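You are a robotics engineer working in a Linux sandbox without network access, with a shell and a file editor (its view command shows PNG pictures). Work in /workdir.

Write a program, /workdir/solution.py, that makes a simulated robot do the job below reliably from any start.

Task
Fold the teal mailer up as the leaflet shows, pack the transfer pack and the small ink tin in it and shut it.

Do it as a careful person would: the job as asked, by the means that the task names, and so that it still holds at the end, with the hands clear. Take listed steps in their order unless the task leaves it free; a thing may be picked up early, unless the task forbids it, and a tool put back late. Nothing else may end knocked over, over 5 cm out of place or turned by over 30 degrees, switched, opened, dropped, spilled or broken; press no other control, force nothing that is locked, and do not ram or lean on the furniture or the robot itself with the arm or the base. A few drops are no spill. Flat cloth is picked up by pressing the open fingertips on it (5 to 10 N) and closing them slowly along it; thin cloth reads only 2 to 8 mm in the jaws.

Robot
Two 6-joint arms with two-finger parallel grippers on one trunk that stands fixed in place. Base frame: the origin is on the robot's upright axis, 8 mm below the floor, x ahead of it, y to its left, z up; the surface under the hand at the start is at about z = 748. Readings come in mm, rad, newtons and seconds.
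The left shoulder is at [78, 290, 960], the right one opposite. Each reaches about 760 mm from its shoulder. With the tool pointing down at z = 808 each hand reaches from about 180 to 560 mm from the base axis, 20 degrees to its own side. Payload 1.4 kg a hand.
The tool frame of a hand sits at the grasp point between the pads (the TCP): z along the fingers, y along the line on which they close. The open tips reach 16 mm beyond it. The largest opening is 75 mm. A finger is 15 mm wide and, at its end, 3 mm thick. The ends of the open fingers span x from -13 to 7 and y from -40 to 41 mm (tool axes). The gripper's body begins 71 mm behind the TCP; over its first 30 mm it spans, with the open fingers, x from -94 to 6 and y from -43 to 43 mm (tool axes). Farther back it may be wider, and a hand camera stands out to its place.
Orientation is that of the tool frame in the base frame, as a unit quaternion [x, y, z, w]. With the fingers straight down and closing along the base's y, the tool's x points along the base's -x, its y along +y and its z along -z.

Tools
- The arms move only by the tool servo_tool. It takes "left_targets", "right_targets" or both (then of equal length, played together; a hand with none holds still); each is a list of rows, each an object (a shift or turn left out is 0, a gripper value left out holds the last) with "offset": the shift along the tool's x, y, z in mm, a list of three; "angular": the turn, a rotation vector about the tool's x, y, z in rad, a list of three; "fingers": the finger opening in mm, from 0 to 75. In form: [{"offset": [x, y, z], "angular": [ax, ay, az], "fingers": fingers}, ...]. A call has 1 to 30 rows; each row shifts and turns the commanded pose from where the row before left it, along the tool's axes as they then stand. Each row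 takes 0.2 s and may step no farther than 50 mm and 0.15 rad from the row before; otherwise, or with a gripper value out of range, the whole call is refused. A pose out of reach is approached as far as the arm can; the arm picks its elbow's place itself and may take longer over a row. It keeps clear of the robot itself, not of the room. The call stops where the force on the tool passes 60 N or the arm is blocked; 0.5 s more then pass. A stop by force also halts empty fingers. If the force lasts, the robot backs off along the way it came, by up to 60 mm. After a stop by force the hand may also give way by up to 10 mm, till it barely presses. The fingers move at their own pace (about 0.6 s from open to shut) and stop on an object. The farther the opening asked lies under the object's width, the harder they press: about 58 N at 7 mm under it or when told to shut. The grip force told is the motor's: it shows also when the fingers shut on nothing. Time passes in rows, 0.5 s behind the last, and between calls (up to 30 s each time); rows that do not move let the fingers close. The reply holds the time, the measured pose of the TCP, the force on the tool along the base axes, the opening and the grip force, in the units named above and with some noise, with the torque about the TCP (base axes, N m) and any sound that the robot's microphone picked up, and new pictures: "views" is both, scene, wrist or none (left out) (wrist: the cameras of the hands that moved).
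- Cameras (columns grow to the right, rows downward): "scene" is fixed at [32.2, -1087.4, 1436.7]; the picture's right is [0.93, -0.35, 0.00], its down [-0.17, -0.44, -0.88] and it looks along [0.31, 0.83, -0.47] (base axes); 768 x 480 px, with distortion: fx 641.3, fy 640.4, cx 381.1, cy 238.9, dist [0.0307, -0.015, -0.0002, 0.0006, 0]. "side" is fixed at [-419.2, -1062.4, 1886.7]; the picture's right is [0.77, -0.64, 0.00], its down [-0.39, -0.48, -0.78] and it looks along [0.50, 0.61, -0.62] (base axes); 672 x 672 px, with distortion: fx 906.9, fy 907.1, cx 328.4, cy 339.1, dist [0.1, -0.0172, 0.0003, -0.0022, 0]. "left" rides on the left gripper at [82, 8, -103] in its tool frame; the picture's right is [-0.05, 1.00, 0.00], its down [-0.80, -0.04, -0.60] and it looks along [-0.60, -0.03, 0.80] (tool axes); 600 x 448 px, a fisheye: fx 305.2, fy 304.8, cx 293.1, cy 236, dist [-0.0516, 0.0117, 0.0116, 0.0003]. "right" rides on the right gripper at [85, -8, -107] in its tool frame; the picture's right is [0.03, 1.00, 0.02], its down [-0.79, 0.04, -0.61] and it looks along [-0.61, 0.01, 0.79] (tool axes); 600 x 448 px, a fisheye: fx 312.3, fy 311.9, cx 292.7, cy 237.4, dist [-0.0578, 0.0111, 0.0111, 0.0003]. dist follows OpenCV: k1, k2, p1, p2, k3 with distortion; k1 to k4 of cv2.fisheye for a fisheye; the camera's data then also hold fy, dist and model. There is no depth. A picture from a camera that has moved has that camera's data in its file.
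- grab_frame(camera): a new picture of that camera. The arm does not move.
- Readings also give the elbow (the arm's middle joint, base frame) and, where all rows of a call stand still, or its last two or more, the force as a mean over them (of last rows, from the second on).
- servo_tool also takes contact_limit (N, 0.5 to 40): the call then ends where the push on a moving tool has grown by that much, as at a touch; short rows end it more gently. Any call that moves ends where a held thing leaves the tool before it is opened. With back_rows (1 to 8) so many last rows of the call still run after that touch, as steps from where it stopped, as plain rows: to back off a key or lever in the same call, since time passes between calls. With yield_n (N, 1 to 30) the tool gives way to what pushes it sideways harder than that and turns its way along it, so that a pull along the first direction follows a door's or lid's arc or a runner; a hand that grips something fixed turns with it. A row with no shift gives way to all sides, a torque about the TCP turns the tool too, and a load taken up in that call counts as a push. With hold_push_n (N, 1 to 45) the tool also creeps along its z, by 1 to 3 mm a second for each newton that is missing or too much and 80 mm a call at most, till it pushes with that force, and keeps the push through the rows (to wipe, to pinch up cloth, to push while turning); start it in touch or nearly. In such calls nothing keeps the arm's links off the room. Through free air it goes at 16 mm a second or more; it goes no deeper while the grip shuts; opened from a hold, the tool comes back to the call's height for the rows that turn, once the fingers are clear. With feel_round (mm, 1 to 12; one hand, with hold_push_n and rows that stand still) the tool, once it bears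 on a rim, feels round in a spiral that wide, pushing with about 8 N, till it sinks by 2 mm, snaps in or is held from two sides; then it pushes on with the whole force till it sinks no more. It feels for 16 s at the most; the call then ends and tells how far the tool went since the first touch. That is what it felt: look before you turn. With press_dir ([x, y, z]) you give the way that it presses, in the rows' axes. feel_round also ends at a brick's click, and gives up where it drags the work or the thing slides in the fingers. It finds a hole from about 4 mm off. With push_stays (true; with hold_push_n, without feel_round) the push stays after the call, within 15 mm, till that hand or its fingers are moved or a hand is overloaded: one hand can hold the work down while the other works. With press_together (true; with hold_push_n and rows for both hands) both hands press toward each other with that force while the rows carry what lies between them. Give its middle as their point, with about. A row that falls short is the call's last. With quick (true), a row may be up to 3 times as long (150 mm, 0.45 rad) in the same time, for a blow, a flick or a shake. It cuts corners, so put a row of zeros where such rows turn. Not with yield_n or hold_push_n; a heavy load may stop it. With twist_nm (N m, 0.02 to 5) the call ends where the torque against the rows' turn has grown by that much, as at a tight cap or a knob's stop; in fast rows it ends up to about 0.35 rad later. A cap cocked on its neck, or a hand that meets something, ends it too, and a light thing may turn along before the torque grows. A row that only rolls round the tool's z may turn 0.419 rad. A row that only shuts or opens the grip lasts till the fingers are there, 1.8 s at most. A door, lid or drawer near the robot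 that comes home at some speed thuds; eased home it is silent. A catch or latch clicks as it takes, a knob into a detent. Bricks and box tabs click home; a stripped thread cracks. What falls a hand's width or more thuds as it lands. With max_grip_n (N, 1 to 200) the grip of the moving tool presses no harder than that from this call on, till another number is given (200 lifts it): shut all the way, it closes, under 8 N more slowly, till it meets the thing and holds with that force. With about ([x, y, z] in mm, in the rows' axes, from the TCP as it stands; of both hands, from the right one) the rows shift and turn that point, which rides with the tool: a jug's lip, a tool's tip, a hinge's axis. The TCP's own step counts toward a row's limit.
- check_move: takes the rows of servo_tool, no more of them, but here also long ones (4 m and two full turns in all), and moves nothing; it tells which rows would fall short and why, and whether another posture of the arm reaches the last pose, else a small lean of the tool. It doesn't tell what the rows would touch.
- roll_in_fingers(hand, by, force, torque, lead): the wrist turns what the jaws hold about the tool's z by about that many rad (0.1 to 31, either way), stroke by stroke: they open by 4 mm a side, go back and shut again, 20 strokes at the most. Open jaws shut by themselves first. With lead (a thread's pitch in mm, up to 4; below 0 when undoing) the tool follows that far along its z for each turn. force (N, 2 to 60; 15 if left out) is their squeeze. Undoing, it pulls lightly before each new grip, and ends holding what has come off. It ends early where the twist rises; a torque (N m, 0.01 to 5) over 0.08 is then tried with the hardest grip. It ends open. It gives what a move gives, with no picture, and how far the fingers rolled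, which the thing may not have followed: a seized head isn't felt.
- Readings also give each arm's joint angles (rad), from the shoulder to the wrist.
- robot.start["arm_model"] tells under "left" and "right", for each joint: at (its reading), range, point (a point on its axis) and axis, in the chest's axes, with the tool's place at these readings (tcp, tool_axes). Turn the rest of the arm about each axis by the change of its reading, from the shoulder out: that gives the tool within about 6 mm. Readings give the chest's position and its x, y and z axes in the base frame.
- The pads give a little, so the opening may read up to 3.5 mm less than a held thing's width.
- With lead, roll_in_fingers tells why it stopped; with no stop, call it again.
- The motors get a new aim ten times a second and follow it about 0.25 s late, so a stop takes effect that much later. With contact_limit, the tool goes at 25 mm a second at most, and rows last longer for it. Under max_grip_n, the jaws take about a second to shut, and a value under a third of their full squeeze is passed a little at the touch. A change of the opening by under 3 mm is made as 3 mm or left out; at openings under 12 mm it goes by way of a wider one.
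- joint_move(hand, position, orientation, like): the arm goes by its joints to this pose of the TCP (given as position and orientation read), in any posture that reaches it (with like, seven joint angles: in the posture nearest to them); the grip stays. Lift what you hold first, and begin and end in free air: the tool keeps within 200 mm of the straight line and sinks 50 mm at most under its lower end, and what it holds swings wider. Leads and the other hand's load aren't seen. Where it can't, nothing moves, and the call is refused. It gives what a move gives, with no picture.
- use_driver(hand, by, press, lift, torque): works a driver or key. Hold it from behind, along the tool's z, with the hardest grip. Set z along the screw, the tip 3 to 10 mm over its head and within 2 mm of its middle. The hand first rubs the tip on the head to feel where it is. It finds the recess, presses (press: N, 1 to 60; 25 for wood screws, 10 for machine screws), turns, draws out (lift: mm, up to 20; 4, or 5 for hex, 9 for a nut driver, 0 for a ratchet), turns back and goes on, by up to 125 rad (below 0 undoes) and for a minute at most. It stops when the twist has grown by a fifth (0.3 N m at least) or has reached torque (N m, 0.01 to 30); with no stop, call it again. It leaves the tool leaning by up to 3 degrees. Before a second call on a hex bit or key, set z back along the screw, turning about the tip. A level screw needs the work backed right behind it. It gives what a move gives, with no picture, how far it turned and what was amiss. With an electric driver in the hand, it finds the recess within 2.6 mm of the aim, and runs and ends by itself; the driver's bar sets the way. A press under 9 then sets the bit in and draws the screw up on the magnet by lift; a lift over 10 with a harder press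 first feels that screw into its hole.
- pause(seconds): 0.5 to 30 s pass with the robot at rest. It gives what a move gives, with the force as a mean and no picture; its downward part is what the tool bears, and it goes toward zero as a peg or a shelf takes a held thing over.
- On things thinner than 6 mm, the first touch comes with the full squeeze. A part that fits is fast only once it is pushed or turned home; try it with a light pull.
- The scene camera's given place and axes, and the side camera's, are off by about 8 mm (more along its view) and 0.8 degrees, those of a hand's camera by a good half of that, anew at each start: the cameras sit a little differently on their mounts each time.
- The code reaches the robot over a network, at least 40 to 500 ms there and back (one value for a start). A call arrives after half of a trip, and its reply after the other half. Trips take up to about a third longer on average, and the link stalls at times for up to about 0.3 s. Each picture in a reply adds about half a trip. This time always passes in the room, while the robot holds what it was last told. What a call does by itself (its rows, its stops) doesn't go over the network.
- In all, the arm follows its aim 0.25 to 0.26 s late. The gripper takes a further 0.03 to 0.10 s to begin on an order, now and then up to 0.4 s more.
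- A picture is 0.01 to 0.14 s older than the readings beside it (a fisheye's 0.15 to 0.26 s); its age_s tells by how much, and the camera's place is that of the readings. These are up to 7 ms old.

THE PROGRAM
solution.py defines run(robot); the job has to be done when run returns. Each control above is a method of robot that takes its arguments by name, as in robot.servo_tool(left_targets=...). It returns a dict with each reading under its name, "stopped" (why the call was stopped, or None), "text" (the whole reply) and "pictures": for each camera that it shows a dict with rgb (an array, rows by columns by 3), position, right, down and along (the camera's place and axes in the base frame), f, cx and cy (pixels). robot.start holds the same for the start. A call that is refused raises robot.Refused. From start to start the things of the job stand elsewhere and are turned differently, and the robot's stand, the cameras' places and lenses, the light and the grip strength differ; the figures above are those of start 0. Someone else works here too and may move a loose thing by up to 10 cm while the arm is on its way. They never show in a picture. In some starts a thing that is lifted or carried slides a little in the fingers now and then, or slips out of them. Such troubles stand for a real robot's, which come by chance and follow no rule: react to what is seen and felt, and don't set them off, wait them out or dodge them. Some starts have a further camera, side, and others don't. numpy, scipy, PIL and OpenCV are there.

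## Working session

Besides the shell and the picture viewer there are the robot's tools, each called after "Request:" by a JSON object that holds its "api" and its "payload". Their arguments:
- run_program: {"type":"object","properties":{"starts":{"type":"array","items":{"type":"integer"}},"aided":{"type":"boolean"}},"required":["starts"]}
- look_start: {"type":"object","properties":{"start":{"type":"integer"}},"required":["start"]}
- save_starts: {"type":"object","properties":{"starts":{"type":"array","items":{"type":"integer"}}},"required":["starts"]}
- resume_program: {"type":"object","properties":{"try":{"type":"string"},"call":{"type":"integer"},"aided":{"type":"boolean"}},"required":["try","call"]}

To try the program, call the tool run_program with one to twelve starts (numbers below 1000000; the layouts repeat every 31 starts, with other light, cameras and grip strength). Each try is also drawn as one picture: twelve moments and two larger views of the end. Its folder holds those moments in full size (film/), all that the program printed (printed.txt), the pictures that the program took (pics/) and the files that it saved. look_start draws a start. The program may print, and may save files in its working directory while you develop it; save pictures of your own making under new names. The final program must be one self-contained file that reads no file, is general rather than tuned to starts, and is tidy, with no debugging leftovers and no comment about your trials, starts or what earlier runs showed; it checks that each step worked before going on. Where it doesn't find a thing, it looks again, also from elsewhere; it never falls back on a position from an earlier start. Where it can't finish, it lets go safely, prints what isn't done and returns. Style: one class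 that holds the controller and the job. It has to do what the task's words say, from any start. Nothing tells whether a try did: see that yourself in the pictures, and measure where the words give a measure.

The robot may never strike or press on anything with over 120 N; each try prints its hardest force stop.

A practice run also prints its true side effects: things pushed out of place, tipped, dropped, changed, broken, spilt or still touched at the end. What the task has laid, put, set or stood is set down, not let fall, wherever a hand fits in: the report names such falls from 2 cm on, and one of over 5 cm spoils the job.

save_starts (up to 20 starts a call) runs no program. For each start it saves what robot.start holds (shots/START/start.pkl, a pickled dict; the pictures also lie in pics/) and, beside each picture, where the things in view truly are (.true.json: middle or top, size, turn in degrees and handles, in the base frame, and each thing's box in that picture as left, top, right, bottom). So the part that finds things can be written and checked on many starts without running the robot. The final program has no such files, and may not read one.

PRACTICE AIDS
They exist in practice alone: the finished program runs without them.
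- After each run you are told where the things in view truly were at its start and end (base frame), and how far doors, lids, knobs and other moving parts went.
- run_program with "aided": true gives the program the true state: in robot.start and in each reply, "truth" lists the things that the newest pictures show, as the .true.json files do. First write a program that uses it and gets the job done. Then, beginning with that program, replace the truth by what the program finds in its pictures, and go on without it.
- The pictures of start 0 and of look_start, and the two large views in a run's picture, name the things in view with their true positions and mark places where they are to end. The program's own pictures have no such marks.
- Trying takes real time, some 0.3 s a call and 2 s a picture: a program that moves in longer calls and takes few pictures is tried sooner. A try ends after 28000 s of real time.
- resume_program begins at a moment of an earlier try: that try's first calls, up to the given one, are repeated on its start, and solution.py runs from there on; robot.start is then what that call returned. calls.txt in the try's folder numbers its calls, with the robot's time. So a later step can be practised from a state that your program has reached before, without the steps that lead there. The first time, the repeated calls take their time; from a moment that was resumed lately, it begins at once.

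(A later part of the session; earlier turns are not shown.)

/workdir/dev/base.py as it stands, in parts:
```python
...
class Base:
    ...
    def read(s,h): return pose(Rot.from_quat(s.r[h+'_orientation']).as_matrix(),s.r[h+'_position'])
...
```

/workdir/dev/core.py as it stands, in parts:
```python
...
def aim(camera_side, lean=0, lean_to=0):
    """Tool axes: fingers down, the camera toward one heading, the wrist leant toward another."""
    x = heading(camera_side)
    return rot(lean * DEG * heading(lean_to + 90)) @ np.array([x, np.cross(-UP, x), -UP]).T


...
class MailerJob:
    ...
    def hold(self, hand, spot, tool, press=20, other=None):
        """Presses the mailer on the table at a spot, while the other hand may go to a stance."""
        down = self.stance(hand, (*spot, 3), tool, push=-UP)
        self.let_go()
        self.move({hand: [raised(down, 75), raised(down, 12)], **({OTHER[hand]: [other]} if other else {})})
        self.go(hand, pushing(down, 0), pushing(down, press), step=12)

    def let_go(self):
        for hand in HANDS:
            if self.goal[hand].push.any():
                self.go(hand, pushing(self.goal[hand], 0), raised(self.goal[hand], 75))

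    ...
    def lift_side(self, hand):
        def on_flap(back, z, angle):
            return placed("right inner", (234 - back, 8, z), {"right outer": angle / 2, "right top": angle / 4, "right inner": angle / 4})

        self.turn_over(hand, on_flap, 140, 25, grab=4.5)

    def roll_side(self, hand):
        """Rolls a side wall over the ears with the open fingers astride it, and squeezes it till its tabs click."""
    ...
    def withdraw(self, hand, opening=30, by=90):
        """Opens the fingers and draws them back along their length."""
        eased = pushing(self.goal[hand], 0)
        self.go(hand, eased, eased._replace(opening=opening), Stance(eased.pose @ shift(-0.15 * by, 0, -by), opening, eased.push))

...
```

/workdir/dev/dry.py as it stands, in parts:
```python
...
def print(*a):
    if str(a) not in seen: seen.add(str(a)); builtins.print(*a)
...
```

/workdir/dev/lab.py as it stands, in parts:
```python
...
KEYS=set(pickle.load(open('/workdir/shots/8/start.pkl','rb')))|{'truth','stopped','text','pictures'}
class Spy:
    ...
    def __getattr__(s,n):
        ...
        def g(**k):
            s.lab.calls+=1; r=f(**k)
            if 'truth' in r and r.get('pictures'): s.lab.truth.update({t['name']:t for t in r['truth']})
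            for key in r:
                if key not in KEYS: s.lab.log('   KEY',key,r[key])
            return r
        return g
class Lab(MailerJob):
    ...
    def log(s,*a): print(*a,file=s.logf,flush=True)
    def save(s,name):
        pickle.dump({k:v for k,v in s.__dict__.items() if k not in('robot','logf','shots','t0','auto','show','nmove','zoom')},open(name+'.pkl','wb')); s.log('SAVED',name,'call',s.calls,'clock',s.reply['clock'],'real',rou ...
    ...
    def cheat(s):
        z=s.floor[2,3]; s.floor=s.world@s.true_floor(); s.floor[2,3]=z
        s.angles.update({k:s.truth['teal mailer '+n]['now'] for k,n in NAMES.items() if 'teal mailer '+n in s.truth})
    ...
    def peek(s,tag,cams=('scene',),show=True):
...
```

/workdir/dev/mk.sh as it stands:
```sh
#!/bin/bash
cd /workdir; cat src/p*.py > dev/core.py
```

```bash
cd /workdir && cat src/p2_vision.py src/p4_seeing.py src/p5_placing.py dev/dry.py dev/chk.py L
```

```text
# ------------------------------------------------------------------ pictures

def camera_pose(picture):
    u, _, vt = np.linalg.svd(np.array([picture["right"], picture["down"], picture["along"]], float).T)
    return pose(u @ vt, picture["position"])


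def project(view, points, camera=None):
    c = apply(inv(view["pose"] if camera is None else camera), points)
    d = view["dist"]
    if view["model"] == "fisheye":
        r = np.maximum(np.hypot(c[..., 0], c[..., 1]), 1e-9)
        angle = np.arctan2(r, c[..., 2])
        a2 = np.minimum(angle, 1.4) ** 2
        scale = angle * (1 + a2 * (d[0] + a2 * (d[1] + a2 * (d[2] + a2 * d[3])))) / r
        x, y = c[..., 0] * scale, c[..., 1] * scale
    else:
        z = np.maximum(c[..., 2], 1.0)
        a, b = c[..., 0] / z, c[..., 1] / z
        r2 = np.minimum(a * a + b * b, 1.5)
        k = 1 + r2 * (d[0] + r2 * (d[1] + r2 * d[4]))
        x = a * k + 2 * d[2] * a * b + d[3] * (r2 + 2 * a * a)
        y = b * k + d[2] * (r2 + 2 * b * b) + 2 * d[3] * a * b
    return np.clip(np.stack([view["f"] * x + view["cx"], view["fy"] * y + view["cy"]], -1), -1e4, 1e4)


def sample(image, uv):
    """Values of an image at an array of pixel positions; zero outside it."""
    grid = uv.astype(np.float32).reshape(len(uv), -1, 2)
    return cv2.remap(image, grid[..., 0], grid[..., 1], cv2.INTER_LINEAR).reshape(uv.shape[:-1] + image.shape[2:])


def make_view(picture, camera, hulls=(), balls=()):
    """A picture ready for measuring: its colours, its tealness, and where the robot doesn't hide it."""
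    view = {k: picture[k] for k in ("f", "fy", "cx", "cy", "dist", "model")}
    rgb = cv2.GaussianBlur(picture["rgb"].astype(np.float32), (0, 0), 0.7)
    chroma = rgb[..., 1] + rgb[..., 2] - 2 * rgb[..., 0]
    view.update(pose=camera, rgb=rgb, chroma=chroma, teal=chroma / (rgb.sum(-1) + 20))
    clear = np.zeros(rgb.shape[:2], np.uint8)
    clear[3:-3, 3:-3] = 1
    if view["model"] == "fisheye":
        rows, columns = np.indices(clear.shape)
        clear[np.hypot(columns - view["cx"], rows - view["cy"]) > 1.02 * view["f"]] = 0
    for hull in hulls:
        dense = np.concatenate([(s * hull[:, None] + (1 - s) * hull[None]).reshape(-1, 3) for s in (0.25, 0.5)])
        cv2.fillConvexPoly(clear, cv2.convexHull(project(view, dense).astype(np.int32)), 0)
    for *centre, radius in balls:
        ahead = apply(inv(camera), centre)
        if ahead[2] > 0:
            u, v = project(view, centre)
            cv2.circle(clear, (int(u), int(v)), int(view["f"] * np.arcsin(min(1, radius / np.linalg.norm(ahead)))), 0, -1)
    view["clear"] = cv2.erode(clear, np.ones((11, 11), np.uint8)).astype(np.float32)
    return view


def outline_in(view, poses):
    """The edge samples that should show against the room: numbers, points in the blank, pixels, normals."""
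    eye = view["pose"][:3, 3]
    t = np.array(list(poses.values()))[EDGE_PANEL]
    facing = (unit(eye - np.einsum("nij,nj->ni", t[:, :3, :3], EDGE_POINT) - t[:, :3, 3]) * t[:, :3, 2]).sum(1)
    local = EDGE_POINT + np.sign(facing)[:, None] * HALF_CARD * UP
    points = np.einsum("nij,nj->ni", t[:, :3, :3], local) + t[:, :3, 3]
    out = np.einsum("nij,nj->ni", t[:, :3, :3], EDGE_OUT)
    along = np.cross(t[:, :3, 2], out)
    aside = unit(np.cross(along, points - eye))
    aside *= np.sign((aside * out).sum(1))[:, None] * np.linalg.norm(points - eye, axis=1)[:, None] / view["f"]
    shown = (np.abs(facing) > 0.12) & (card_depth(poses, eye, points - 2.5 * aside) < np.inf)
    for beyond in (points + 0.7 * aside, points + 3 * aside + 2 * unit(aside)):
        shown &= card_depth(poses, eye, beyond) == np.inf
    uv = project(view, points)
    tangent = project(view, points + along) - uv
    normal = unit(np.c_[tangent[:, 1], -tangent[:, 0]])
    normal *= np.sign(((project(view, points + aside) - uv) * normal).sum(1))[:, None]
    numbers = np.flatnonzero(shown & (sample(view["clear"], uv) > 0.99))
    return numbers, local[numbers], uv[numbers], normal[numbers]


def find_edges(view, uv, normal, reach):
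    """Along each normal, the offset in pixels to where the teal ends; NaN where it doesn't."""
    s = np.arange(-reach - 3, reach + 3.01, 0.5)
    grid = uv[:, None] + s[None, :, None] * normal[:, None]
    teal, chroma, clear = (sample(view[k], grid) for k in ("teal", "chroma", "clear"))
    drop = chroma[:, 5:-7] - chroma[:, 7:-5]
    ends = (teal[:, :-12] > 0.2) & (teal[:, 12:] < 0.45 * teal[:, :-12]) & (clear[:, 12:] > 0.99)
    score = drop * ends * (1 - 0.5 * np.abs(s[6:-6]) / reach)
    rows, k = np.arange(len(uv)), np.clip(score.argmax(1), 1, drop.shape[1] - 2)
    a, b, c = drop[rows, k - 1], drop[rows, k], drop[rows, k + 1]
    offset = s[k + 6] + 0.25 * np.clip((a - c) / np.minimum(a - 2 * b + c, -1e-3), -2, 2)
    return np.where(score[rows, k] > 3, offset, np.nan)


def fit_mailer(views, floor, angles, spread, loose=None, slack=(0.25, 0.8), reaches=(12, 8, 5, 3, 2)):
    """Pulls the model's outline onto the pictures' edges.

    spread: how far the floor may be off (x, y, z, yaw); loose: the same for creases, by name;
    slack: the same for each camera (degrees, mm).
    """
    loose = loose or {}
    own = 4 + len(loose)
    sigma = np.r_[spread, list(loose.values()), np.tile([slack[0] * DEG] * 3 + [slack[1]] * 3 + [0.3], len(views))]

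    def state(z):
        x = z * sigma
        bent = {**angles, **{name: angles[name] + a for name, a in zip(loose, x[4:own])}}
        rest = x[own:].reshape(-1, 7)
        return floor @ flat_pose(*x[:4]), bent, [v["pose"] @ twist(r) for v, r in zip(views, rest)], rest[:, 6]

    def misses(z, found):
        where, bent, cameras, bleed = state(z)
        poses = np.array(list(panel_poses(where, bent).values()))
        parts = []
        for view, camera, b, (numbers, local, target, normal) in zip(views, cameras, bleed, found):
            t = poses[EDGE_PANEL[numbers]]
            points = np.einsum("nij,nj->ni", t[:, :3, :3], local) + t[:, :3, 3]
            parts.append(((project(view, points, camera) - target) * normal).sum(1) + b)
        return np.concatenate(parts)

    z, eye = np.zeros(len(sigma)), np.eye(len(sigma))
    for reach in reaches:
        where, bent, cameras, _ = state(z)
        poses, found, expected = panel_poses(where, bent), [], []
        for view, camera in zip(views, cameras):
            numbers, local, uv, normal = outline_in({**view, "pose": camera}, poses)
            offset = find_edges(view, uv, normal, reach) if len(uv) else np.zeros(0)
            ok = np.isfinite(offset)
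            found.append((numbers[ok], local[ok], uv[ok] + offset[ok, None] * normal[ok], normal[ok]))
            expected.append(numbers)
        scale = max(0.7, reach / 4)
        for _ in range(3):
            r = misses(z, found)
            j = np.array([(misses(z + 1e-3 * e, found) - r) / 1e-3 for e in eye]).T
            step = np.zeros(len(z))
            for _ in range(4):
                w = 1 / (scale ** 2 + (r + j @ step) ** 2) / 2
                information = j.T @ (j * w[:, None]) + eye
                step = -np.linalg.solve(information, j.T @ (w * r) + z)
            z = z + step
    where, bent, cameras, _ = state(z)
    matched = np.concatenate([f[0] for f in found])[np.abs(misses(z, found)) < 1.6]
    hits, due = (np.bincount(EDGE_PANEL[n], minlength=len(PANELS)) for n in (matched, np.concatenate(expected)))
    covariance = np.linalg.inv(information) * np.outer(sigma, sigma)
    return {"floor": where, "angles": bent, "cameras": cameras, "covariance": covariance,
            "hits": dict(zip(PANELS, hits)), "due": dict(zip(PANELS, due)),
            "count": hits.sum(), "share": hits.sum() / max(due.sum(), 1)}


def table_grid(z, cell):
    """Points of the table's plane in front of the robot, rows along x and columns along y."""
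    x, y = np.meshgrid(np.arange(0, 1100, cell), np.arange(-850, 750, cell), indexing="ij")
    return np.stack([x, y, np.full(x.shape, z)], -1)


def search_blank(view, z):
    """The flat blank's best rough place in a picture, and how much of it is seen there (0 to 1)."""
    cell, half = 6.0, 54
    grid = table_grid(z, cell)
    uv = project(view, grid)
    teal, bright = sample(view["teal"], uv), sample(view["rgb"], uv).sum(-1)
    evidence = np.where(teal > 0.24, 1.0, np.where(bright > 230, -1.0, -0.2)) * (sample(view["clear"], uv) > 0.99)
    evidence = np.pad(evidence.astype(np.float32), half)
    best = (0.0, None)
    for yaw in range(0, 360, 4):
        shape = np.zeros((2 * half + 1,) * 2, np.float32)
        for _, _, _, outline in PANELS.values():
            corners = outline @ rot([0, 0, yaw * DEG])[:2, :2].T / cell + half
            cv2.fillConvexPoly(shape, np.round(corners[:, ::-1] * 16).astype(np.int32), 1.0, shift=4)
        _, score, _, (column, row) = cv2.minMaxLoc(cv2.matchTemplate(evidence, shape / shape.sum(), cv2.TM_CCORR))
        if score > best[0]:
            best = (score, flat_pose(*grid[row, column], yaw))
    return best[::-1]


def sight_blank(view, floor, rough):
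    """The camera's pose in the flat blank's frame, with a weight matrix; None if the blank doesn't fit."""
    fit = fit_mailer([view], floor, dict.fromkeys(PANELS, 0.0), [1e-3] * 4, slack=(4, 25),
                     reaches=(30, 22, 14, 8, 5, 3, 2, 2) if rough else (16, 10, 5, 3, 2, 2))
    if fit["count"] < 70 or fit["share"] < 0.65:
        return None
    covariance = fit["covariance"][4:10, 4:10] + np.diag([(0.15 * DEG) ** 2] * 3 + [0.7 ** 2] * 3)
    return inv(floor) @ fit["cameras"][0], np.linalg.cholesky(np.linalg.inv(covariance)).T

    # ---------------------------------------------------------- seeing

    def camera(self, hand, q, errors):
        return true_tip(self.chain[hand], errors, q) @ self.mount[hand] @ twist(errors[16:])

    def view(self, name):
        """A new picture of a hand's camera or a fixed one, with the arms masked out."""
        picture = self.robot.grab_frame(camera=name)["pictures"][name]
        hulls, balls = [], []
        for hand in HANDS:
            q, errors = self.joints(hand), self.errors[hand]
            hulls += [apply(self.tip(hand), finger_hull(side, self.width(hand))) for side in (-1, 1)]
            arm = arm_balls(self.chain[hand], q + joint_error(self.chain[hand], errors, q))
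            arm[:, :3] = apply(twist(errors[10:16]), arm[:, :3])
            balls += list(arm[:-3] if hand == name else arm)
        if name in HANDS:
            return make_view(picture, self.camera(name, self.joints(name), self.errors[name]), hulls, balls)
        return make_view(picture, self.fixed.get(name, camera_pose(picture)), hulls, balls)

    def settle(self):
        self.reply = self.robot.pause(seconds=0.5)

    def sight(self, hand):
        """Measures a hand's camera against the flat blank, and learns the arm's errors from it."""
        view = self.view(hand)
        known = sum(s[0] == hand for s in self.sightings)
        seen = sight_blank(view, self.floor, known < 4) if known else None
        if seen is None:
            guess, score = search_blank(view, self.floor[2, 3] if self.placements else TABLE_Z)
            seen = sight_blank(view, guess, True) if score > 0.35 else None
        if seen is None:
            return False
        found = view["pose"] @ inv(seen[0])
        if not self.placements or (known and apart(found, self.floor) > (12 if known >= 4 else 40)):
            self.placements.append([*found[:2, 3], yaw_of(found)])
        self.sightings.append((hand, len(self.placements) - 1, self.joints(hand), *seen))
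        self.adjust()
        return True

    def adjust(self):
        """Fits both arms' errors, the table's height and the blank's places to all sightings."""
        count = len(self.placements)
        mean = np.r_[ERROR_MEAN, ERROR_MEAN, TABLE_Z, np.ravel(self.placements)]
        spread = np.r_[ERROR_SPREAD, ERROR_SPREAD, TABLE_Z_SPREAD, [300, 300, 90] * count]
        x = np.r_[self.errors["left"], self.errors["right"], mean[44:]]

        def miss(own, hand, q, camera, weight):
            e = inv(flat_pose(own[23], own[24], own[22], own[25]) @ camera) @ self.camera(hand, q, own[:22])
            return weight @ np.r_[rotvec(e), e[:3, 3]]

        for _ in range(2):
            r, j = np.zeros((len(self.sightings), 6)), np.zeros((len(self.sightings), 6, len(x)))
            for n, (hand, place, *seen) in enumerate(self.sightings):
                own = np.r_[22 * HANDS.index(hand) + np.arange(22), 44, 45 + 3 * place + np.arange(3)]
                r[n] = miss(x[own], hand, *seen)
                j[n][:, own] = np.array([miss(x[own] + d, hand, *seen) - r[n] for d in np.diag(spread[own] * 1e-4)]).T / 1e-4
            trust = np.ones(len(r))
            for _ in range(4):
                information = np.einsum("n,nia,nib->ab", trust, j, j) + np.eye(len(x))
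                step = -np.linalg.solve(information, np.einsum("n,nia,ni->a", trust, j, r) + (x - mean) / spread)
                trust = 1 / (1 + ((r + j @ step) ** 2).sum(1) / 30)
            x = x + step * spread
        self.errors = {"left": x[:22], "right": x[22:44]}
        for hand in HANDS:
            self.goal[hand] = self.goal[hand]._replace(pose=true_tip(self.chain[hand], self.errors[hand], self.aimed[hand]))
        self.placements = x[45:].reshape(-1, 3).tolist()
        self.floor = flat_pose(x[-3], x[-2], x[44], x[-1])

    def survey(self):
        for hand in HANDS:
            self.jump(hand, self.lookout(hand, 45))
        for turn in (45, 10, -30):
            self.move({hand: [self.lookout(hand, turn)] for hand in HANDS})
            self.settle()
            for hand in HANDS:
                self.sight(hand)

    def calibrate(self):
        """Shows each hand's camera the flat blank from postures like those of the work."""
        postures = [((150, -40, 120), (-90, 40, 0)), ((130, 90, 140), (-70, 55, -30)), ((70, 40, 200), (-60, 30, -70)),
                    ((60, 20, 150), (-10, 45, -90)), ((70, -10, 110), (25, 10, -60)), ((40, 0, 130), (-10, 25, 0)),
                    ((-10, -40, 130), (-130, 20, 0)), ((80, -70, 110), (-90, 0, 0))]
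        for hand in HANDS:
            for point, tool in postures:
                self.go(hand, self.stance(hand, point, aim(*tool)))
                self.settle()
                self.sight(hand)
            self.go(hand, self.lookout(hand, 0))

    # ---------------------------------------------------------- placing the mailer

    def pressing(self, hand, point, rise=0, press=0):
        """Shut fingertips on a point of the room, leaning toward their own shoulder."""
        x, y, _ = self.chain[hand]["point"][0] - point
        home = np.arctan2(y, x) / DEG
        return Stance(pose(aim(home, 22, home), point + rise * UP), 0, -press * UP)

    def drag(self, target, spots):
        """Slides the mailer over the table with both hands pressing on the given spots."""
        def at(hand, share, rise=0, press=0, pull=0):
            here, ahead = (apply(blend(self.floor, target, s), [*spots[hand], 3.5]) for s in (share, share + 0.01))
            stance = self.pressing(hand, here, rise, press)
            return stance._replace(push=stance.push + pull * unit(ahead - here))

        self.move({hand: [at(hand, 0, 40)] for hand in HANDS})
        self.move({hand: [at(hand, 0), at(hand, 0, 0, 4.5), *[at(hand, s, 0, 4.5, 2.5) for s in np.linspace(0, 1, 7)],
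                          at(hand, 1, 0, 4.5, 2.5), at(hand, 1, 0, 4.5), at(hand, 1), at(hand, 1, 40)]
                   for hand in HANDS}, step=14)
        self.floor = target
"""dry run of solution.py on a perfect robot without physics: reach, row limits, arm clearance, names"""
import sys,runpy,symtable,builtins,os
os.makedirs('/tmp/dry',exist_ok=True); os.chdir('/tmp/dry')
import lab
from lab import *
def names(t,G):
    for sy in t.get_symbols():
        if sy.is_global() and sy.is_referenced() and sy.get_name() not in G and not hasattr(builtins,sy.get_name()): print('UNDEFINED',sy.get_name(),'in',t.get_name())
    for c in t.get_children(): names(c,G)
names(symtable.symtable(open('/workdir/dev/core.py').read(),'c','exec'),vars(lab))
class Fake:
    Refused=ValueError
    start=pickle.load(open('/workdir/shots/8/start.pkl','rb'))
    def servo_tool(s,**k):
        for h in HANDS:
            for r in k.get(h+'_targets',[]):
                if np.linalg.norm(r['offset'])>50 or np.linalg.norm(r['angular'])>.15: print('ROW TOO LONG',h,r)
        return s.pause()
    def pause(s,**k):
        L=s.lab; r=dict(L.reply); r['stopped']=None
        for h in HANDS:
            T=forward(L.chain[h],L.aimed[h])[0]@inv(TIP); r[h+'_position']=T[:3,3]; r[h+'_orientation']=Rotation.from_matrix(T[:3,:3]).as_quat()
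            r[h+'_joint angles']=np.insert(L.aimed[h],2,0); r[h+'_gripper_width']=max(2,L.goal[h].opening)
        return r
    joint_move=pause
    def grab_frame(s,camera): return s.start
BN=['fore']*7+['wrist']+['rail']*6+['body']*3+['cam']*3
F=Fake(); init=Lab.__init__
def i2(s,*a,**k): init(s,*a,**k); F.lab=s; s.card=(6,); s.worst=999; s.dry=True; s.warn=''
Lab.__init__=i2; plan=Lab.plan
def p2(s,h,st):
    q=s.aimed[h]; o=OTHER[h]; B=arm_balls(s.chain[o],s.aimed[o])
    for x in st:
        q2=s.solve(h,x.pose,q)
        if q2 is None: print('UNREACH',h,apply(inv(s.floor),x.pose[:3,3]),np.round(inverse(s.chain[h],x.pose,q)[0],2).tolist()); break
        q=q2; t,pp,ax=forward(s.chain[h],q); A=arm_balls(s.chain[h],q+np.cross(ax,t[:3,3]-pp)@x.push/STIFFNESS)
        if ((A[:,0]-A[:,3]<155)&(A[:,2]-A[:,3]<842)).any(): s.warn='SHELF'
        if (arm_balls(s.chain[h],q)@[0,0,1,-1]<s.floor[2,3]+5).any(): s.warn='TABLE'
        A0=arm_balls(s.chain[h],inverse(s.chain[h],x.pose,q)[0])
        for n,t in panel_poses(s.floor,s.angles).items():
            p=apply(inv(t),A0[:,:3]); ol=PANELS[n][3].astype(np.float32)
            d=np.hypot([max(0,-cv2.pointPolygonTest(ol,(float(a),float(b)),True)) for a,b in p[:,:2]],p[:,2])-1.5-A0[:,3]
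            if d.min()<s.card[0]: s.card=(round(d.min()),h,BN[d.argmin()],n)
        D=np.linalg.norm(A[:,None,:3]-B[None,:,:3],axis=2)-A[:,None,3]-B[None,:,3]
        if D.min()<s.worst: s.worst=D.min(); s.pair=(h,*[BN[i] for i in np.unravel_index(D.argmin(),D.shape)])
    return plan(s,h,st)
Lab.plan=p2
seen=set()
def print(*a):
    if str(a) not in seen: seen.add(str(a)); builtins.print(*a)
def pk(s,tag,*a,**k):
    if s.worst<25: print(tag,'arms',round(s.worst),*s.pair)
    if s.warn: print(tag,s.warn)
    if len(s.card)>1: print(tag,'card',*s.card)
    s.card=(6,); s.worst=999; s.warn=''
def mv(s,*a,**k):
    MailerJob.move(s,*a,**k); f=[f for f in traceback.extract_stack() if f.name not in('mv','go')]; pk(s,'>'.join(x.name for x in f[2:])+f':{f[-1].lineno}')
Lab.move=mv; Lab.peek=pk; Lab.cheat=lambda s:None
try:
    if len(sys.argv)<2: runpy.run_path('/workdir/solution.py')['run'](F)
    print('dry ok')
except Exception as e:
    print(repr(e),[(f.name,f.lineno) for f in traceback.extract_tb(e.__traceback__)][1:])
import sys,os; sys.path.insert(0,'/workdir/dev'); os.makedirs('/tmp/dry',exist_ok=True); os.chdir('/tmp/dry')
from lab import *
class R: Refused=ValueError; start=None
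s=Lab(R,'023*/flat'); Z=s.floor[2,3]
for h in HANDS: s.errors[h]=ERROR_MEAN.copy()
def card_dist(poses,pts):
    out={}
    for n,t in poses.items():
        p=apply(inv(t),pts); o=PANELS[n][3].astype(np.float32)
        d=np.array([max(0,-cv2.pointPolygonTest(o,(float(a),float(b)),True)) for a,b in p[:,:2]]); out[n]=np.hypot(d,p[:,2])-1.5
    return out
def ang(**a):
    A=dict.fromkeys(PANELS,0.)
    for k,v in a.items():
        for n in PANELS:
            if n==k.replace('_',' ') or n.split(' ',1)[-1]==k.replace('_',' '): A[n]=v
    return A
def ok(point,tool,A=None,op=0,finger=0,cxs=(360,420),hand='right'):
    """'.' fine; J joint, R reach, S shelf, T table, C card"""
    res=''
    for cx in cxs:
        s.floor=flat_pose(cx,0,Z,-90); st=s.stance(hand,point,tool,op,finger); ch=s.chain[hand]
        a=s.stance(hand,(100,0,100),aim(-70)).pose; q=inverse(ch,a,s.aimed[hand],60)[0]
        for u in(.25,.5,.75,1): q,miss=inverse(ch,blend(a,st.pose,u),q,60)
        m=np.minimum(q-ch['range'][:,0],ch['range'][:,1]-q); B=arm_balls(ch,q); r=''
        if miss>1 or q[2]>2.75: r+='R'
        elif m.min()<.1: r+=f'J{m.argmin()+1}'
        else:
            if ((B[:,0]-B[:,3]<155)&(B[:,2]-B[:,3]<842)).any(): r+='S'
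            if (B[:,2]-B[:,3]<Z+2).any(): r+='T'
            if A:
                D={n:(d-B[:,3]).min() for n,d in card_dist(panel_poses(s.floor,A),B[:,:3]).items()}; n=min(D,key=D.get)
                if D[n]<4: r+=f'C({SH.get(n,n)}{D[n]:.0f})'
        res+=r or '.'
    return res
#!/bin/bash
rm -f /workdir/v/m.png; for d in $(ls -d /workdir/runs/* | sort | tail -${1:-1}); do echo $d; sed -E 's/ tilt0//; s/ w0//g; s/ [A-Za-z]+=-?1\b//g; s/\[ +/[/g; s/ +/ /g; s/ yaw-?0 / /' $d/log.txt; tail -5 $d/printed.txt; cp $d/m.png /workdir/v/m.png 2>/dev/null; done
```

Request:
{"api": "resume_program", "payload": {"try": "042_start8", "call": 222, "aided": true}}

```text
start 8: the program ran to its end; ended at 461 s after 54 calls; force stops 0; side effects: none; picture: runs/044_start8/film.png
truly, at the start (base frame, mm): teal mailer middle [378.0, -43.0, 740.0], turned -82.0 degrees; transfer pack middle [332.0, 269.0, 748.0], turned -17.0 degrees; teal mailer inside top [382.0, -43.0, 742.0], turned -82.0 degrees; small ink tin middle [333.0, -390.0, 749.0], turned 147.0 degrees; teal mailer left wall top middle [356.0, 125.0, 740.0], turned to 0.0 degrees (shut 90.0, open 0.0); teal mailer left outer wall middle [361.0, 90.0, 740.0], turned to 0.0 degrees (shut 90.0, open 0.0); teal mailer left inner wall middle [352.0, 159.0, 740.0], turned to 0.0 degrees (shut 90.0, open 0.0); teal mailer left front ear middle [271.0, 71.0, 740.0], turned to -0.0 degrees (shut 90.0, open 0.0); teal mailer right front ear middle [304.0, -182.0, 740.0], turned to -0.0 degrees (shut 90.0, open 0.0); teal mailer left back ear middle [453.0, 95.0, 740.0], turned to 0.0 degrees (shut 90.0, open 0.0); teal mailer front wall middle [286.0, -56.0, 740.0], turned to 0.0 degrees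 (shut 90.0, open 0.0); teal mailer right outer wall middle [396.0, -177.0, 740.0], turned to 0.0 degrees (shut 90.0, open 0.0); teal mailer right wall top middle [401.0, -212.0, 740.0], turned to 0.0 degrees (shut 90.0, open 0.0); teal mailer right inner wall middle [405.0, -246.0, 740.0], turned to 0.0 degrees (shut 90.0, open 0.0); teal mailer back wall middle [471.0, -31.0, 740.0], turned to -0.0 degrees (shut 90.0, open 0.0); teal mailer right back ear middle [486.0, -158.0, 740.0], turned to 0.0 degrees (shut 90.0, open 0.0)
truly, at the end (base frame, mm): teal mailer middle [416.0, -4.0, 740.0], turned -94.0 degrees; transfer pack middle [326.0, 273.0, 748.0], turned -19.0 degrees; teal mailer inside top [420.0, -5.0, 742.0], turned -94.0 degrees; small ink tin middle [333.0, -390.0, 749.0], turned 147.0 degrees; teal mailer right wall top middle [409.0, -104.0, 805.0], turned to 72.9 degrees (shut 90.0, open 0.0); teal mailer left front ear middle [387.0, 100.0, 772.0], turned to 85.3 degrees (shut 90.0, open 0.0); teal mailer right front ear middle [374.0, -102.0, 772.0], turned to 89.6 degrees (shut 90.0, open 0.0); teal mailer right inner wall middle [409.0, -101.0, 774.0], turned to 106.1 degrees (shut 90.0, open 0.0); teal mailer right outer wall middle [409.0, -108.0, 772.0], turned to 89.9 degrees (shut 90.0, open 0.0); teal mailer left back ear middle [460.0, 94.0, 774.0], turned to 88.1 degrees (shut 90.0, open 0.0); teal mailer front wall middle [353.0, 0.0, 772.0], turned to 87.9 degrees (shut 90.0, open 0.0); teal mailer right back ear middle [447.0, -107.0, 774.0], turned to 89.6 degrees (shut 90.0, open 0.0); teal mailer left outer wall middle [424.0, 130.0, 741.0], turned to 0.0 degrees (shut 90.0, open 0.0); teal mailer left wall top middle [426.0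, 165.0, 741.0], turned to -0.1 degrees (shut 90.0, open 0.0); teal mailer left lid wing middle [518.0, 80.0, 862.0], turned to 92.8 degrees (shut 90.0, open 0.0); teal mailer right lid wing middle [506.0, -101.0, 862.0], turned to 94.6 degrees (shut 90.0, open 0.0)
truly, parts that move: teal mailer left wall top turns from 90 (shut) to 0 (open) degrees: 0 at the start, -0.3 to 0.1 on the way, -0.1 at the end; teal mailer left outer wall turns from 90 (shut) to 0 (open) degrees: 0 at the start, -2.3 to 0.4 on the way, 0 at the end; teal mailer left inner wall turns from 90 (shut) to 0 (open) degrees: 0 at the start, 0 to 0.1 on the way, 0.1 at the end; teal mailer left front ear turns from 90 (shut) to 0 (open) degrees: -0 at the start, -0 to 108.4 on the way, 85.3 at the end; teal mailer right front ear turns from 90 (shut) to 0 (open) degrees: -0 at the start, -0 to 90 on the way, 89.6 at the end; teal mailer left back ear turns from 90 (shut) to 0 (open) degrees: 0 at the start, 0 to 93.6 on the way, 88.1 at the end; teal mailer front wall turns from 90 (shut) to 0 (open) degrees: 0 at the start, 0 to 88.7 on the way, 87.9 at the end; teal mailer right outer wall turns from 90 (shut) to 0 (open) degrees: 0 at the start, 0 to 90.4 on the way, 89.9 at the end
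```

```bash
cd /workdir && ./L
```

```text
/workdir/runs/044_start8
 KEY left joints allow a turn about the tool's z of [2.269, -1.745]
 KEY left joints allow a turn about the tool's z of [2.618, -1.571]
 KEY right joints allow a turn about the tool's z of [1.571, -2.618]
 KEY left_mean force [1.89, -0.85, -0.36]
 KEY right_mean force [-0.97, -0.15, 0.61]
 KEY right joints allow a turn about the tool's z of [1.571, -2.618]
 KEY right joints allow a turn about the tool's z of [1.571, -2.618]
 KEY left joints allow a turn about the tool's z of [2.443, -1.571]
 KEY left joints allow a turn about the tool's z of [2.443, -1.745]
 KEY left joints allow a turn about the tool's z of [2.618, -1.571]
 KEY left_mean force [-2.65, 0.64, 0.37]
 KEY right_mean force [2.66, 1.22, 0.04]
 KEY left joints allow a turn about the tool's z of [2.443, -1.571]
 KEY right joints allow a turn about the tool's z of [1.396, -2.793]
 KEY left joints allow a turn about the tool's z of [2.618, -1.571]
 KEY right joints allow a turn about the tool's z of [1.396, -2.618]
 KEY right joints allow a turn about the tool's z of [1.571, -2.618]
 KEY right joints allow a turn about the tool's z of [1.396, -2.618]
 KEY taken 
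b | B=89 F=88 lid=-42 Lbe=89 Lfe=85 Lw=93 Rbe=89 Rfe=86 Rw=95 | box[-1 2 2] yaw-1 tilt1 l[101 25 25] e[1 -1 -3] f[2 0 15] w2 r[49 32 135] e[-1 2 0] f[-3 5 -1]
 KEY right joints allow a turn about the tool's z of [1.745, -2.443]
 KEY right joints allow a turn about the tool's z of [1.745, -2.443]
 KEY right joints allow a turn about the tool's z of [1.745, -2.443]
 KEY right joints allow a turn about the tool's z of [1.745, -2.618]
 KEY left joints allow a turn about the tool's z of [2.618, -1.571]
 KEY right joints allow a turn about the tool's z of [1.571, -2.618]
 KEY left joints allow a turn about the tool's z of [2.618, -1.571]
 KEY right joints allow a turn about the tool's z of [1.396, -2.618]
 KEY left joints allow a turn about the tool's z of [2.618, -1.571]
 KEY right joints allow a turn about the tool's z of [1.396, -2.793]
 KEY left joints allow a turn about the tool's z of [2.618, -1.571]
 KEY right joints allow a turn about the tool's z of [1.396, -2.793]
 KEY left joints allow a turn about the tool's z of [2.618, -1.571]
 KEY right joints allow a turn about the tool's z of [1.571, -2.618]
 KEY right joints allow a turn about the tool's z of [1.571, -2.618]
 KEY taken 
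l | Ro=25 Rt=33 | box[-1 3 2] tilt1 l[102 26 25] e[3 -1 -3] f[1 -1 13] w2 r[175 7 113] e[-1 -1 -1] f[-1 0 -2] w70
 KEY right joints allow a turn about the tool's z of [1.745, -2.618]
 KEY left joints allow a turn about the tool's z of [2.618, -1.571]
 KEY right joints allow a turn about the tool's z of [1.222, -2.967]
 KEY left joints allow a turn about the tool's z of [2.618, -1.571]
 KEY right joints allow a turn about the tool's z of [1.396, -2.793]
 KEY left joints allow a turn about the tool's z of [2.618, -1.571]
 KEY right joints allow a turn about the tool's z of [1.396, -2.793]
 KEY taken 
r | Lfe=83 Rfe=90 Ro=90 Rt=74 Ri=96 | box[-3 4 1] yaw1 l[105 25 24] e[5 -1 -4] f[1 2 12] w2 r[95 -1 25] e[-5 0 7] f[5 -5 16] w15
 KEY left joints allow a turn about the tool's z of [2.618, -1.571]
 KEY left joints allow a turn about the tool's z of [2.269, -1.92]
 KEY taken 
w | B=83 Lfe=80 Ri=107 | box[-5 7 2] yaw1 tilt1 l[215 1 98] e[0 1 -2] f[1 -4 0] w60 r[96 0 24] e[-4 1 6] f[2 -3 13] w8
 KEY left joints allow a turn about the tool's z of [2.269, -1.92]
 KEY left joints allow a turn about the tool's z of [2.269, -1.92]
 KEY left joints allow a turn about the tool's z of [2.269, -1.92]
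 KEY left joints allow a turn about the tool's z of [2.269, -1.745]
 KEY left joints allow a turn about the tool's z of [2.443, -1.745]
 KEY right joints allow a turn about the tool's z of [1.396, -2.793]
 KEY left joints allow a turn about the tool's z of [2.443, -1.571]
 KEY right joints allow a turn about the tool's z of [1.396, -2.793]
 KEY left joints allow a turn about the tool's z of [2.618, -1.571]
 KEY right joints allow a turn about the tool's z of [1.396, -2.793]
 KEY left joints allow a turn about the tool's z of [2.618, -1.571]
 KEY right joints allow a turn about the tool's z of [1.396, -2.793]
 KEY left joints allow a turn about the tool's z of [2.443, -1.745]
 KEY right joints allow a turn about the tool's z of [1.396, -2.793]
 KEY left joints allow a turn about the tool's z of [2.443, -1.745]
 KEY taken 
l | | box[-6 9 2] tilt1 l[176 10 115] e[1 2 1] f[-1 2 -2] w69 r[96 2 25] e[-4 3 7] f[0 -2 11] w8
 KEY left joints allow a turn about the tool's z of [2.443, -1.745]
 KEY left joints allow a turn about the tool's z of [2.793, -1.222]
 KEY right joints allow a turn about the tool's z of [1.396, -2.793]
 KEY left joints allow a turn about the tool's z of [2.618, -1.571]
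 KEY right joints allow a turn about the tool's z of [1.396, -2.793]
 KEY left_mean force [-1.55, 1.11, 5.87]
 KEY right_mean force [-1.99, 0.83, 11.28]
 KEY left joints allow a turn about the tool's z of [2.618, -1.571]
 KEY right joints allow a turn about the tool's z of [1.396, -2.793]
 KEY taken 
r | Lfe=92 | box[-5 9 0] l[105 -8 9] e[5 -8 -9] f[0 -1 8] w2 r[96 3 24] e[-4 3 6] f[-1 -2 11] w8
 KEY left joints allow a turn about the tool's z of [2.793, -1.396]
 KEY right joints allow a turn about the tool's z of [1.222, -2.967]
 KEY taken 
 KEY taken 
 KEY taken 
open | Lfe=85 | box[-5 10 0] l[101 -44 98] e[1 2 1] f[-1 2 0] w30 r[99 -45 96] e[-1 1 -1] f[0 0 -1] w30
SAVED o call 276 clock 460.2 real 139
```

View /workdir/v/m.png

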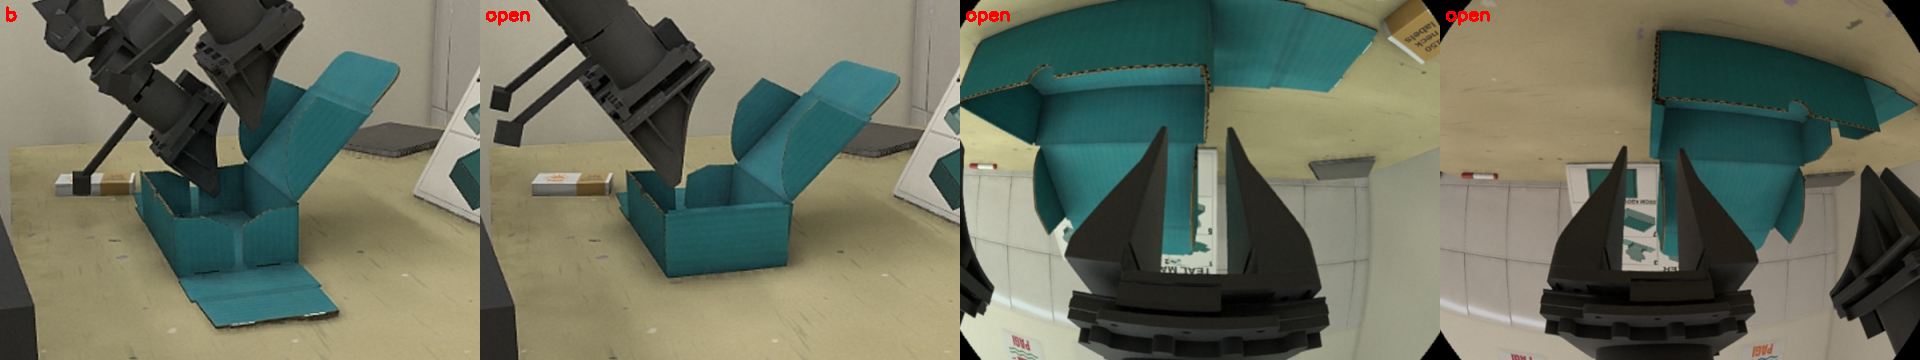

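```bash
cd /workdir && python3 - <<'E'
import re
p='dev/lab.py'; s=open(p).read()
s=s.replace("""                if key not in KEYS: s.lab.log('   KEY',key,r[key])
""","""                if key not in KEYS and not any(w in key for w in('joints allow','mean force','taken')): s.lab.log('   KEY',key,r[key])
            for line in r.get('text','').splitlines():
                if any(w in line.lower() for w in('click','sound','heard','thud','crack')): s.lab.log('   TEXT',line[:200])
""")
open(p,'w').write(s)
E
grep -n "" runs/044_start8/calls.txt | sed -n 250,266p | cut -c1-150; ls runs/044_start8 runs/044_start8/pics; python3 - <<'E'
import cv2
im=cv2.imread('/workdir/start0/pics/000_scene.png'); print(im.shape)
E
ls v | head -50
```

```text
250:250 421.1 s servo_tool
251:251 423.3 s servo_tool
252:252 423.4 s grab_frame
253:253 426.0 s servo_tool
254:254 427.4 s servo_tool
255:255 427.5 s grab_frame
256:256 428.6 s servo_tool
257:257 430.0 s servo_tool
258:258 435.0 s servo_tool
259:259 436.0 s servo_tool
260:260 437.4 s servo_tool
261:261 439.0 s servo_tool
262:262 440.4 s servo_tool
263:263 441.4 s servo_tool
264:264 443.6 s servo_tool
265:265 444.7 s servo_tool
266:266 444.8 s grab_frame
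runs/044_start8:
calls.txt
film
film.png
log.txt
m.png
o.pkl
pics
printed.txt
solution.py

runs/044_start8/pics:
267_scene.json
267_scene.png
282_scene.json
282_scene.png
293_scene.json
293_scene.png
298_scene.json
298_scene.png
301_scene.json
301_scene.png
312_scene.json
312_scene.png
317_scene.json
317_scene.png
320_scene.json
320_scene.png
321_left.json
321_left.png
322_right.json
322_right.png
(480, 768, 3)
a.png
b.png
leaf.png
m.png
scenes.png
tmpl.png
```

```bash
cd /workdir && cat > solution.py <<'E'
import sys; sys.path.insert(0,'/workdir/dev')
from lab import *
def run(robot):
    s=Lab(robot,'044*/o'); S=s.stance; R,L='right','left'
    s.hold(R,(45,0),aim(-90,25,-30),other=S(L,(215,0,100),aim(-90,25,-90),60)); s.peek('h'); s.cheat()
    s.lift_side(L); s.peek('l',show=False); s.roll_side(L); s.peek('r',show=False)
    s.withdraw(L); s.let_go(); s.peek('open',('scene',L,R)); s.cheat(); s.save('o')
E
python3 dev/dry.py
```

```text
hold:704 card -3 right rail right wing
hold:705 card -7 right rail right top
lift_side>turn_over>bend>braced:722 card -7 right rail right top
lift_side>turn_over>unbend>braced:722 card -7 right rail right top
roll_side>braced:722 card -7 right rail right top
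let_go:710 card -7 right rail right top
dry ok
```

```bash
cd /workdir && sed -i 's/s.hold(R,(45,0),aim(-90,25,-30)/s.hold(R,(58,0),aim(-80,28,-75)/' solution.py && python3 dev/dry.py
```

```text
hold:705 card 1 right rail right inner
lift_side>turn_over>bend>braced:722 card 1 right rail right inner
lift_side>turn_over>unbend>braced:722 card 1 right rail right inner
roll_side>braced:722 card 1 right rail right inner
let_go:710 card 1 right rail right inner
dry ok
```

```bash
cd /workdir && sed -i 's/s.hold(R,(58,0),aim(-80,28,-75)/s.hold(R,(58,5),aim(-90,30,-90)/' solution.py && python3 dev/dry.py
```

```text
hold:705 card 3 right rail right inner
lift_side>turn_over>bend>braced:722 card 3 right rail right inner
lift_side>turn_over>unbend>braced:722 card 3 right rail right inner
roll_side>braced:722 card 3 right rail right inner
let_go:710 card 3 right rail right inner
dry ok
```

Request:
{"api": "resume_program", "payload": {"try": "044_start8", "call": 276, "aided": true}}

```text
start 8: the program ran to its end; ended at 498 s after 24 calls; force stops 0; side effects: none; picture: runs/045_start8/film.png
truly, at the start (base frame, mm): teal mailer middle [378.0, -43.0, 740.0], turned -82.0 degrees; transfer pack middle [332.0, 269.0, 748.0], turned -17.0 degrees; teal mailer inside top [382.0, -43.0, 742.0], turned -82.0 degrees; small ink tin middle [333.0, -390.0, 749.0], turned 147.0 degrees; teal mailer left wall top middle [356.0, 125.0, 740.0], turned to 0.0 degrees (shut 90.0, open 0.0); teal mailer left outer wall middle [361.0, 90.0, 740.0], turned to 0.0 degrees (shut 90.0, open 0.0); teal mailer left inner wall middle [352.0, 159.0, 740.0], turned to 0.0 degrees (shut 90.0, open 0.0); teal mailer left front ear middle [271.0, 71.0, 740.0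], turned to -0.0 degrees (shut 90.0, open 0.0); teal mailer right front ear middle [304.0, -182.0, 740.0], turned to -0.0 degrees (shut 90.0, open 0.0); teal mailer left back ear middle [453.0, 95.0, 740.0], turned to 0.0 degrees (shut 90.0, open 0.0); teal mailer front wall middle [286.0, -56.0, 740.0], turned to 0.0 degrees (shut 90.0, open 0.0); teal mailer right outer wall middle [396.0, -177.0, 740.0], turned to 0.0 degrees (shut 90.0, open 0.0); teal mailer right wall top middle [401.0, -212.0, 740.0], turned to 0.0 degrees (shut 90.0, open 0.0); teal mailer right inner wall middle [405.0, -246.0, 740.0], turned to 0.0 degrees (shut 90.0, open 0.0); teal mailer back wall middle [471.0, -31.0, 740.0], turned to -0.0 degrees (shut 90.0, open 0.0); teal mailer right back ear middle [486.0, -158.0, 740.0], turned to 0.0 degrees (shut 90.0, open 0.0)
truly, at the end (base frame, mm): teal mailer middle [416.0, -5.0, 740.0], turned -94.0 degrees; transfer pack middle [326.0, 273.0, 748.0], turned -19.0 degrees; teal mailer inside top [420.0, -5.0, 742.0], turned -94.0 degrees; small ink tin middle [333.0, -390.0, 749.0], turned 147.0 degrees; teal mailer right wall top middle [410.0, -104.0, 805.0], turned to 73.1 degrees (shut 90.0, open 0.0); teal mailer right inner wall middle [410.0, -101.0, 774.0], turned to 105.9 degrees (shut 90.0, open 0.0); teal mailer right outer wall middle [410.0, -108.0, 772.0], turned to 89.8 degrees (shut 90.0, open 0.0); teal mailer right front ear middle [375.0, -102.0, 772.0], turned to 89.6 degrees (shut 90.0, open 0.0); teal mailer right back ear middle [448.0, -107.0, 774.0], turned to 89.9 degrees (shut 90.0, open 0.0); teal mailer left front ear middle [387.0, 100.0, 772.0], turned to 85.3 degrees (shut 90.0, open 0.0); teal mailer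 front wall middle [354.0, -1.0, 772.0], turned to 87.9 degrees (shut 90.0, open 0.0); teal mailer back wall middle [481.0, -9.0, 772.0], turned to 83.1 degrees (shut 90.0, open 0.0); teal mailer right lid wing middle [507.0, -101.0, 862.0], turned to 94.6 degrees (shut 90.0, open 0.0); teal mailer left back ear middle [460.0, 94.0, 774.0], turned to 88.1 degrees (shut 90.0, open 0.0); teal mailer left outer wall middle [425.0, 130.0, 744.0], turned to 6.7 degrees (shut 90.0, open 0.0); teal mailer lid middle [528.0, -12.0, 844.0], turned to -39.6 degrees (shut 90.0, open 0.0)
truly, parts that move: teal mailer left wall top turns from 90 (shut) to 0 (open) degrees: 0 at the start, -0.3 to 4.8 on the way, 4.6 at the end; teal mailer left outer wall turns from 90 (shut) to 0 (open) degrees: 0 at the start, -2.3 to 6.8 on the way, 6.7 at the end; teal mailer left inner wall turns from 90 (shut) to 0 (open) degrees: 0 at the start, -1.6 to 0.1 on the way, -1.5 at the end; teal mailer left front ear turns from 90 (shut) to 0 (open) degrees: -0 at the start, -0 to 108.4 on the way, 85.3 at the end; teal mailer right front ear turns from 90 (shut) to 0 (open) degrees: -0 at the start, -0 to 90 on the way, 89.6 at the end; teal mailer left back ear turns from 90 (shut) to 0 (open) degrees: 0 at the start, 0 to 93.6 on the way, 88.1 at the end; teal mailer front wall turns from 90 (shut) to 0 (open) degrees: 0 at the start, 0 to 88.7 on the way, 87.9 at the end; teal mailer right outer wall turns from 90 (shut) to 0 (open) degrees: 0 at the start, 0 to 90.4 on the way, 89.8 at the end
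```

```bash
cd /workdir && ./L
```

```text
/workdir/runs/045_start8
h | B=83 F=88 Lbe=88 Lfe=85 Rbe=90 Rfe=90 Ro=90 Rt=73 Ri=106 | box[0 0 0] l[217 2 99] e[2 2 -1] f[0 -2 0] w60 r[59 1 1] e[1 -4 -2] f[0 -3 25]
l | Lt=5 Lw=93 | box[0 0 0] l[177 10 114] e[1 2 1] f[-1 1 -2] w70 r[59 2 1] e[1 -3 -2] f[2 -4 26]
r | Lfe=92 Lo=7 | box[0 0 0] l[100 -16 5] e[0 -15 -13] f[-2 -1 2] w2 r[59 2 2] e[1 -3 -1] f[0 -4 25]
open | lid=-40 Lfe=85 Rw=95 | box[1 0 0] l[100 -43 99] e[0 2 1] f[0 2 0] w30 r[58 7 76] e[0 2 -2] f[-1 1 -2]
SAVED o call 300 clock 497.7 real 44
```

View /workdir/v/m.png

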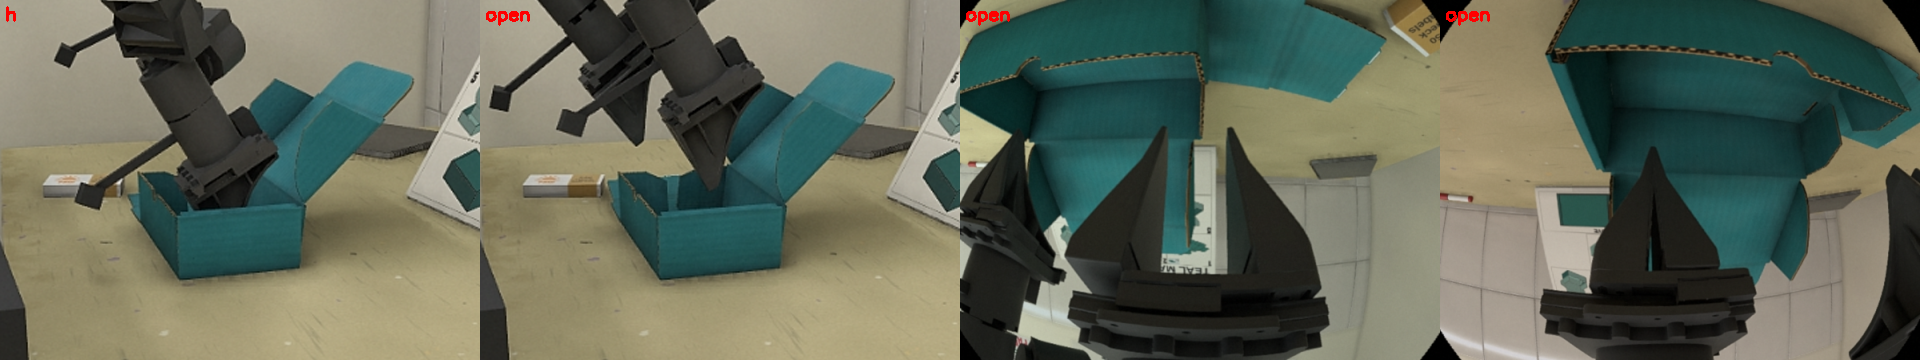

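```bash
cd /workdir && cat > solution.py <<'E'
import sys; sys.path.insert(0,'/workdir/dev')
from lab import *
def run(robot):
    s=Lab(robot,'044*/o'); S=s.stance; R,L='right','left'
    s.hold(R,(58,5),aim(-90,30,-90),other=S(L,(215,0,100),aim(-90,25,-90),60)); s.peek('h',show=False); s.cheat(); s.save('h')
    s.auto=(L,); s.show='all'
    s.lift_side(L)
E
python3 dev/dry.py n
```

```text
dry ok
```

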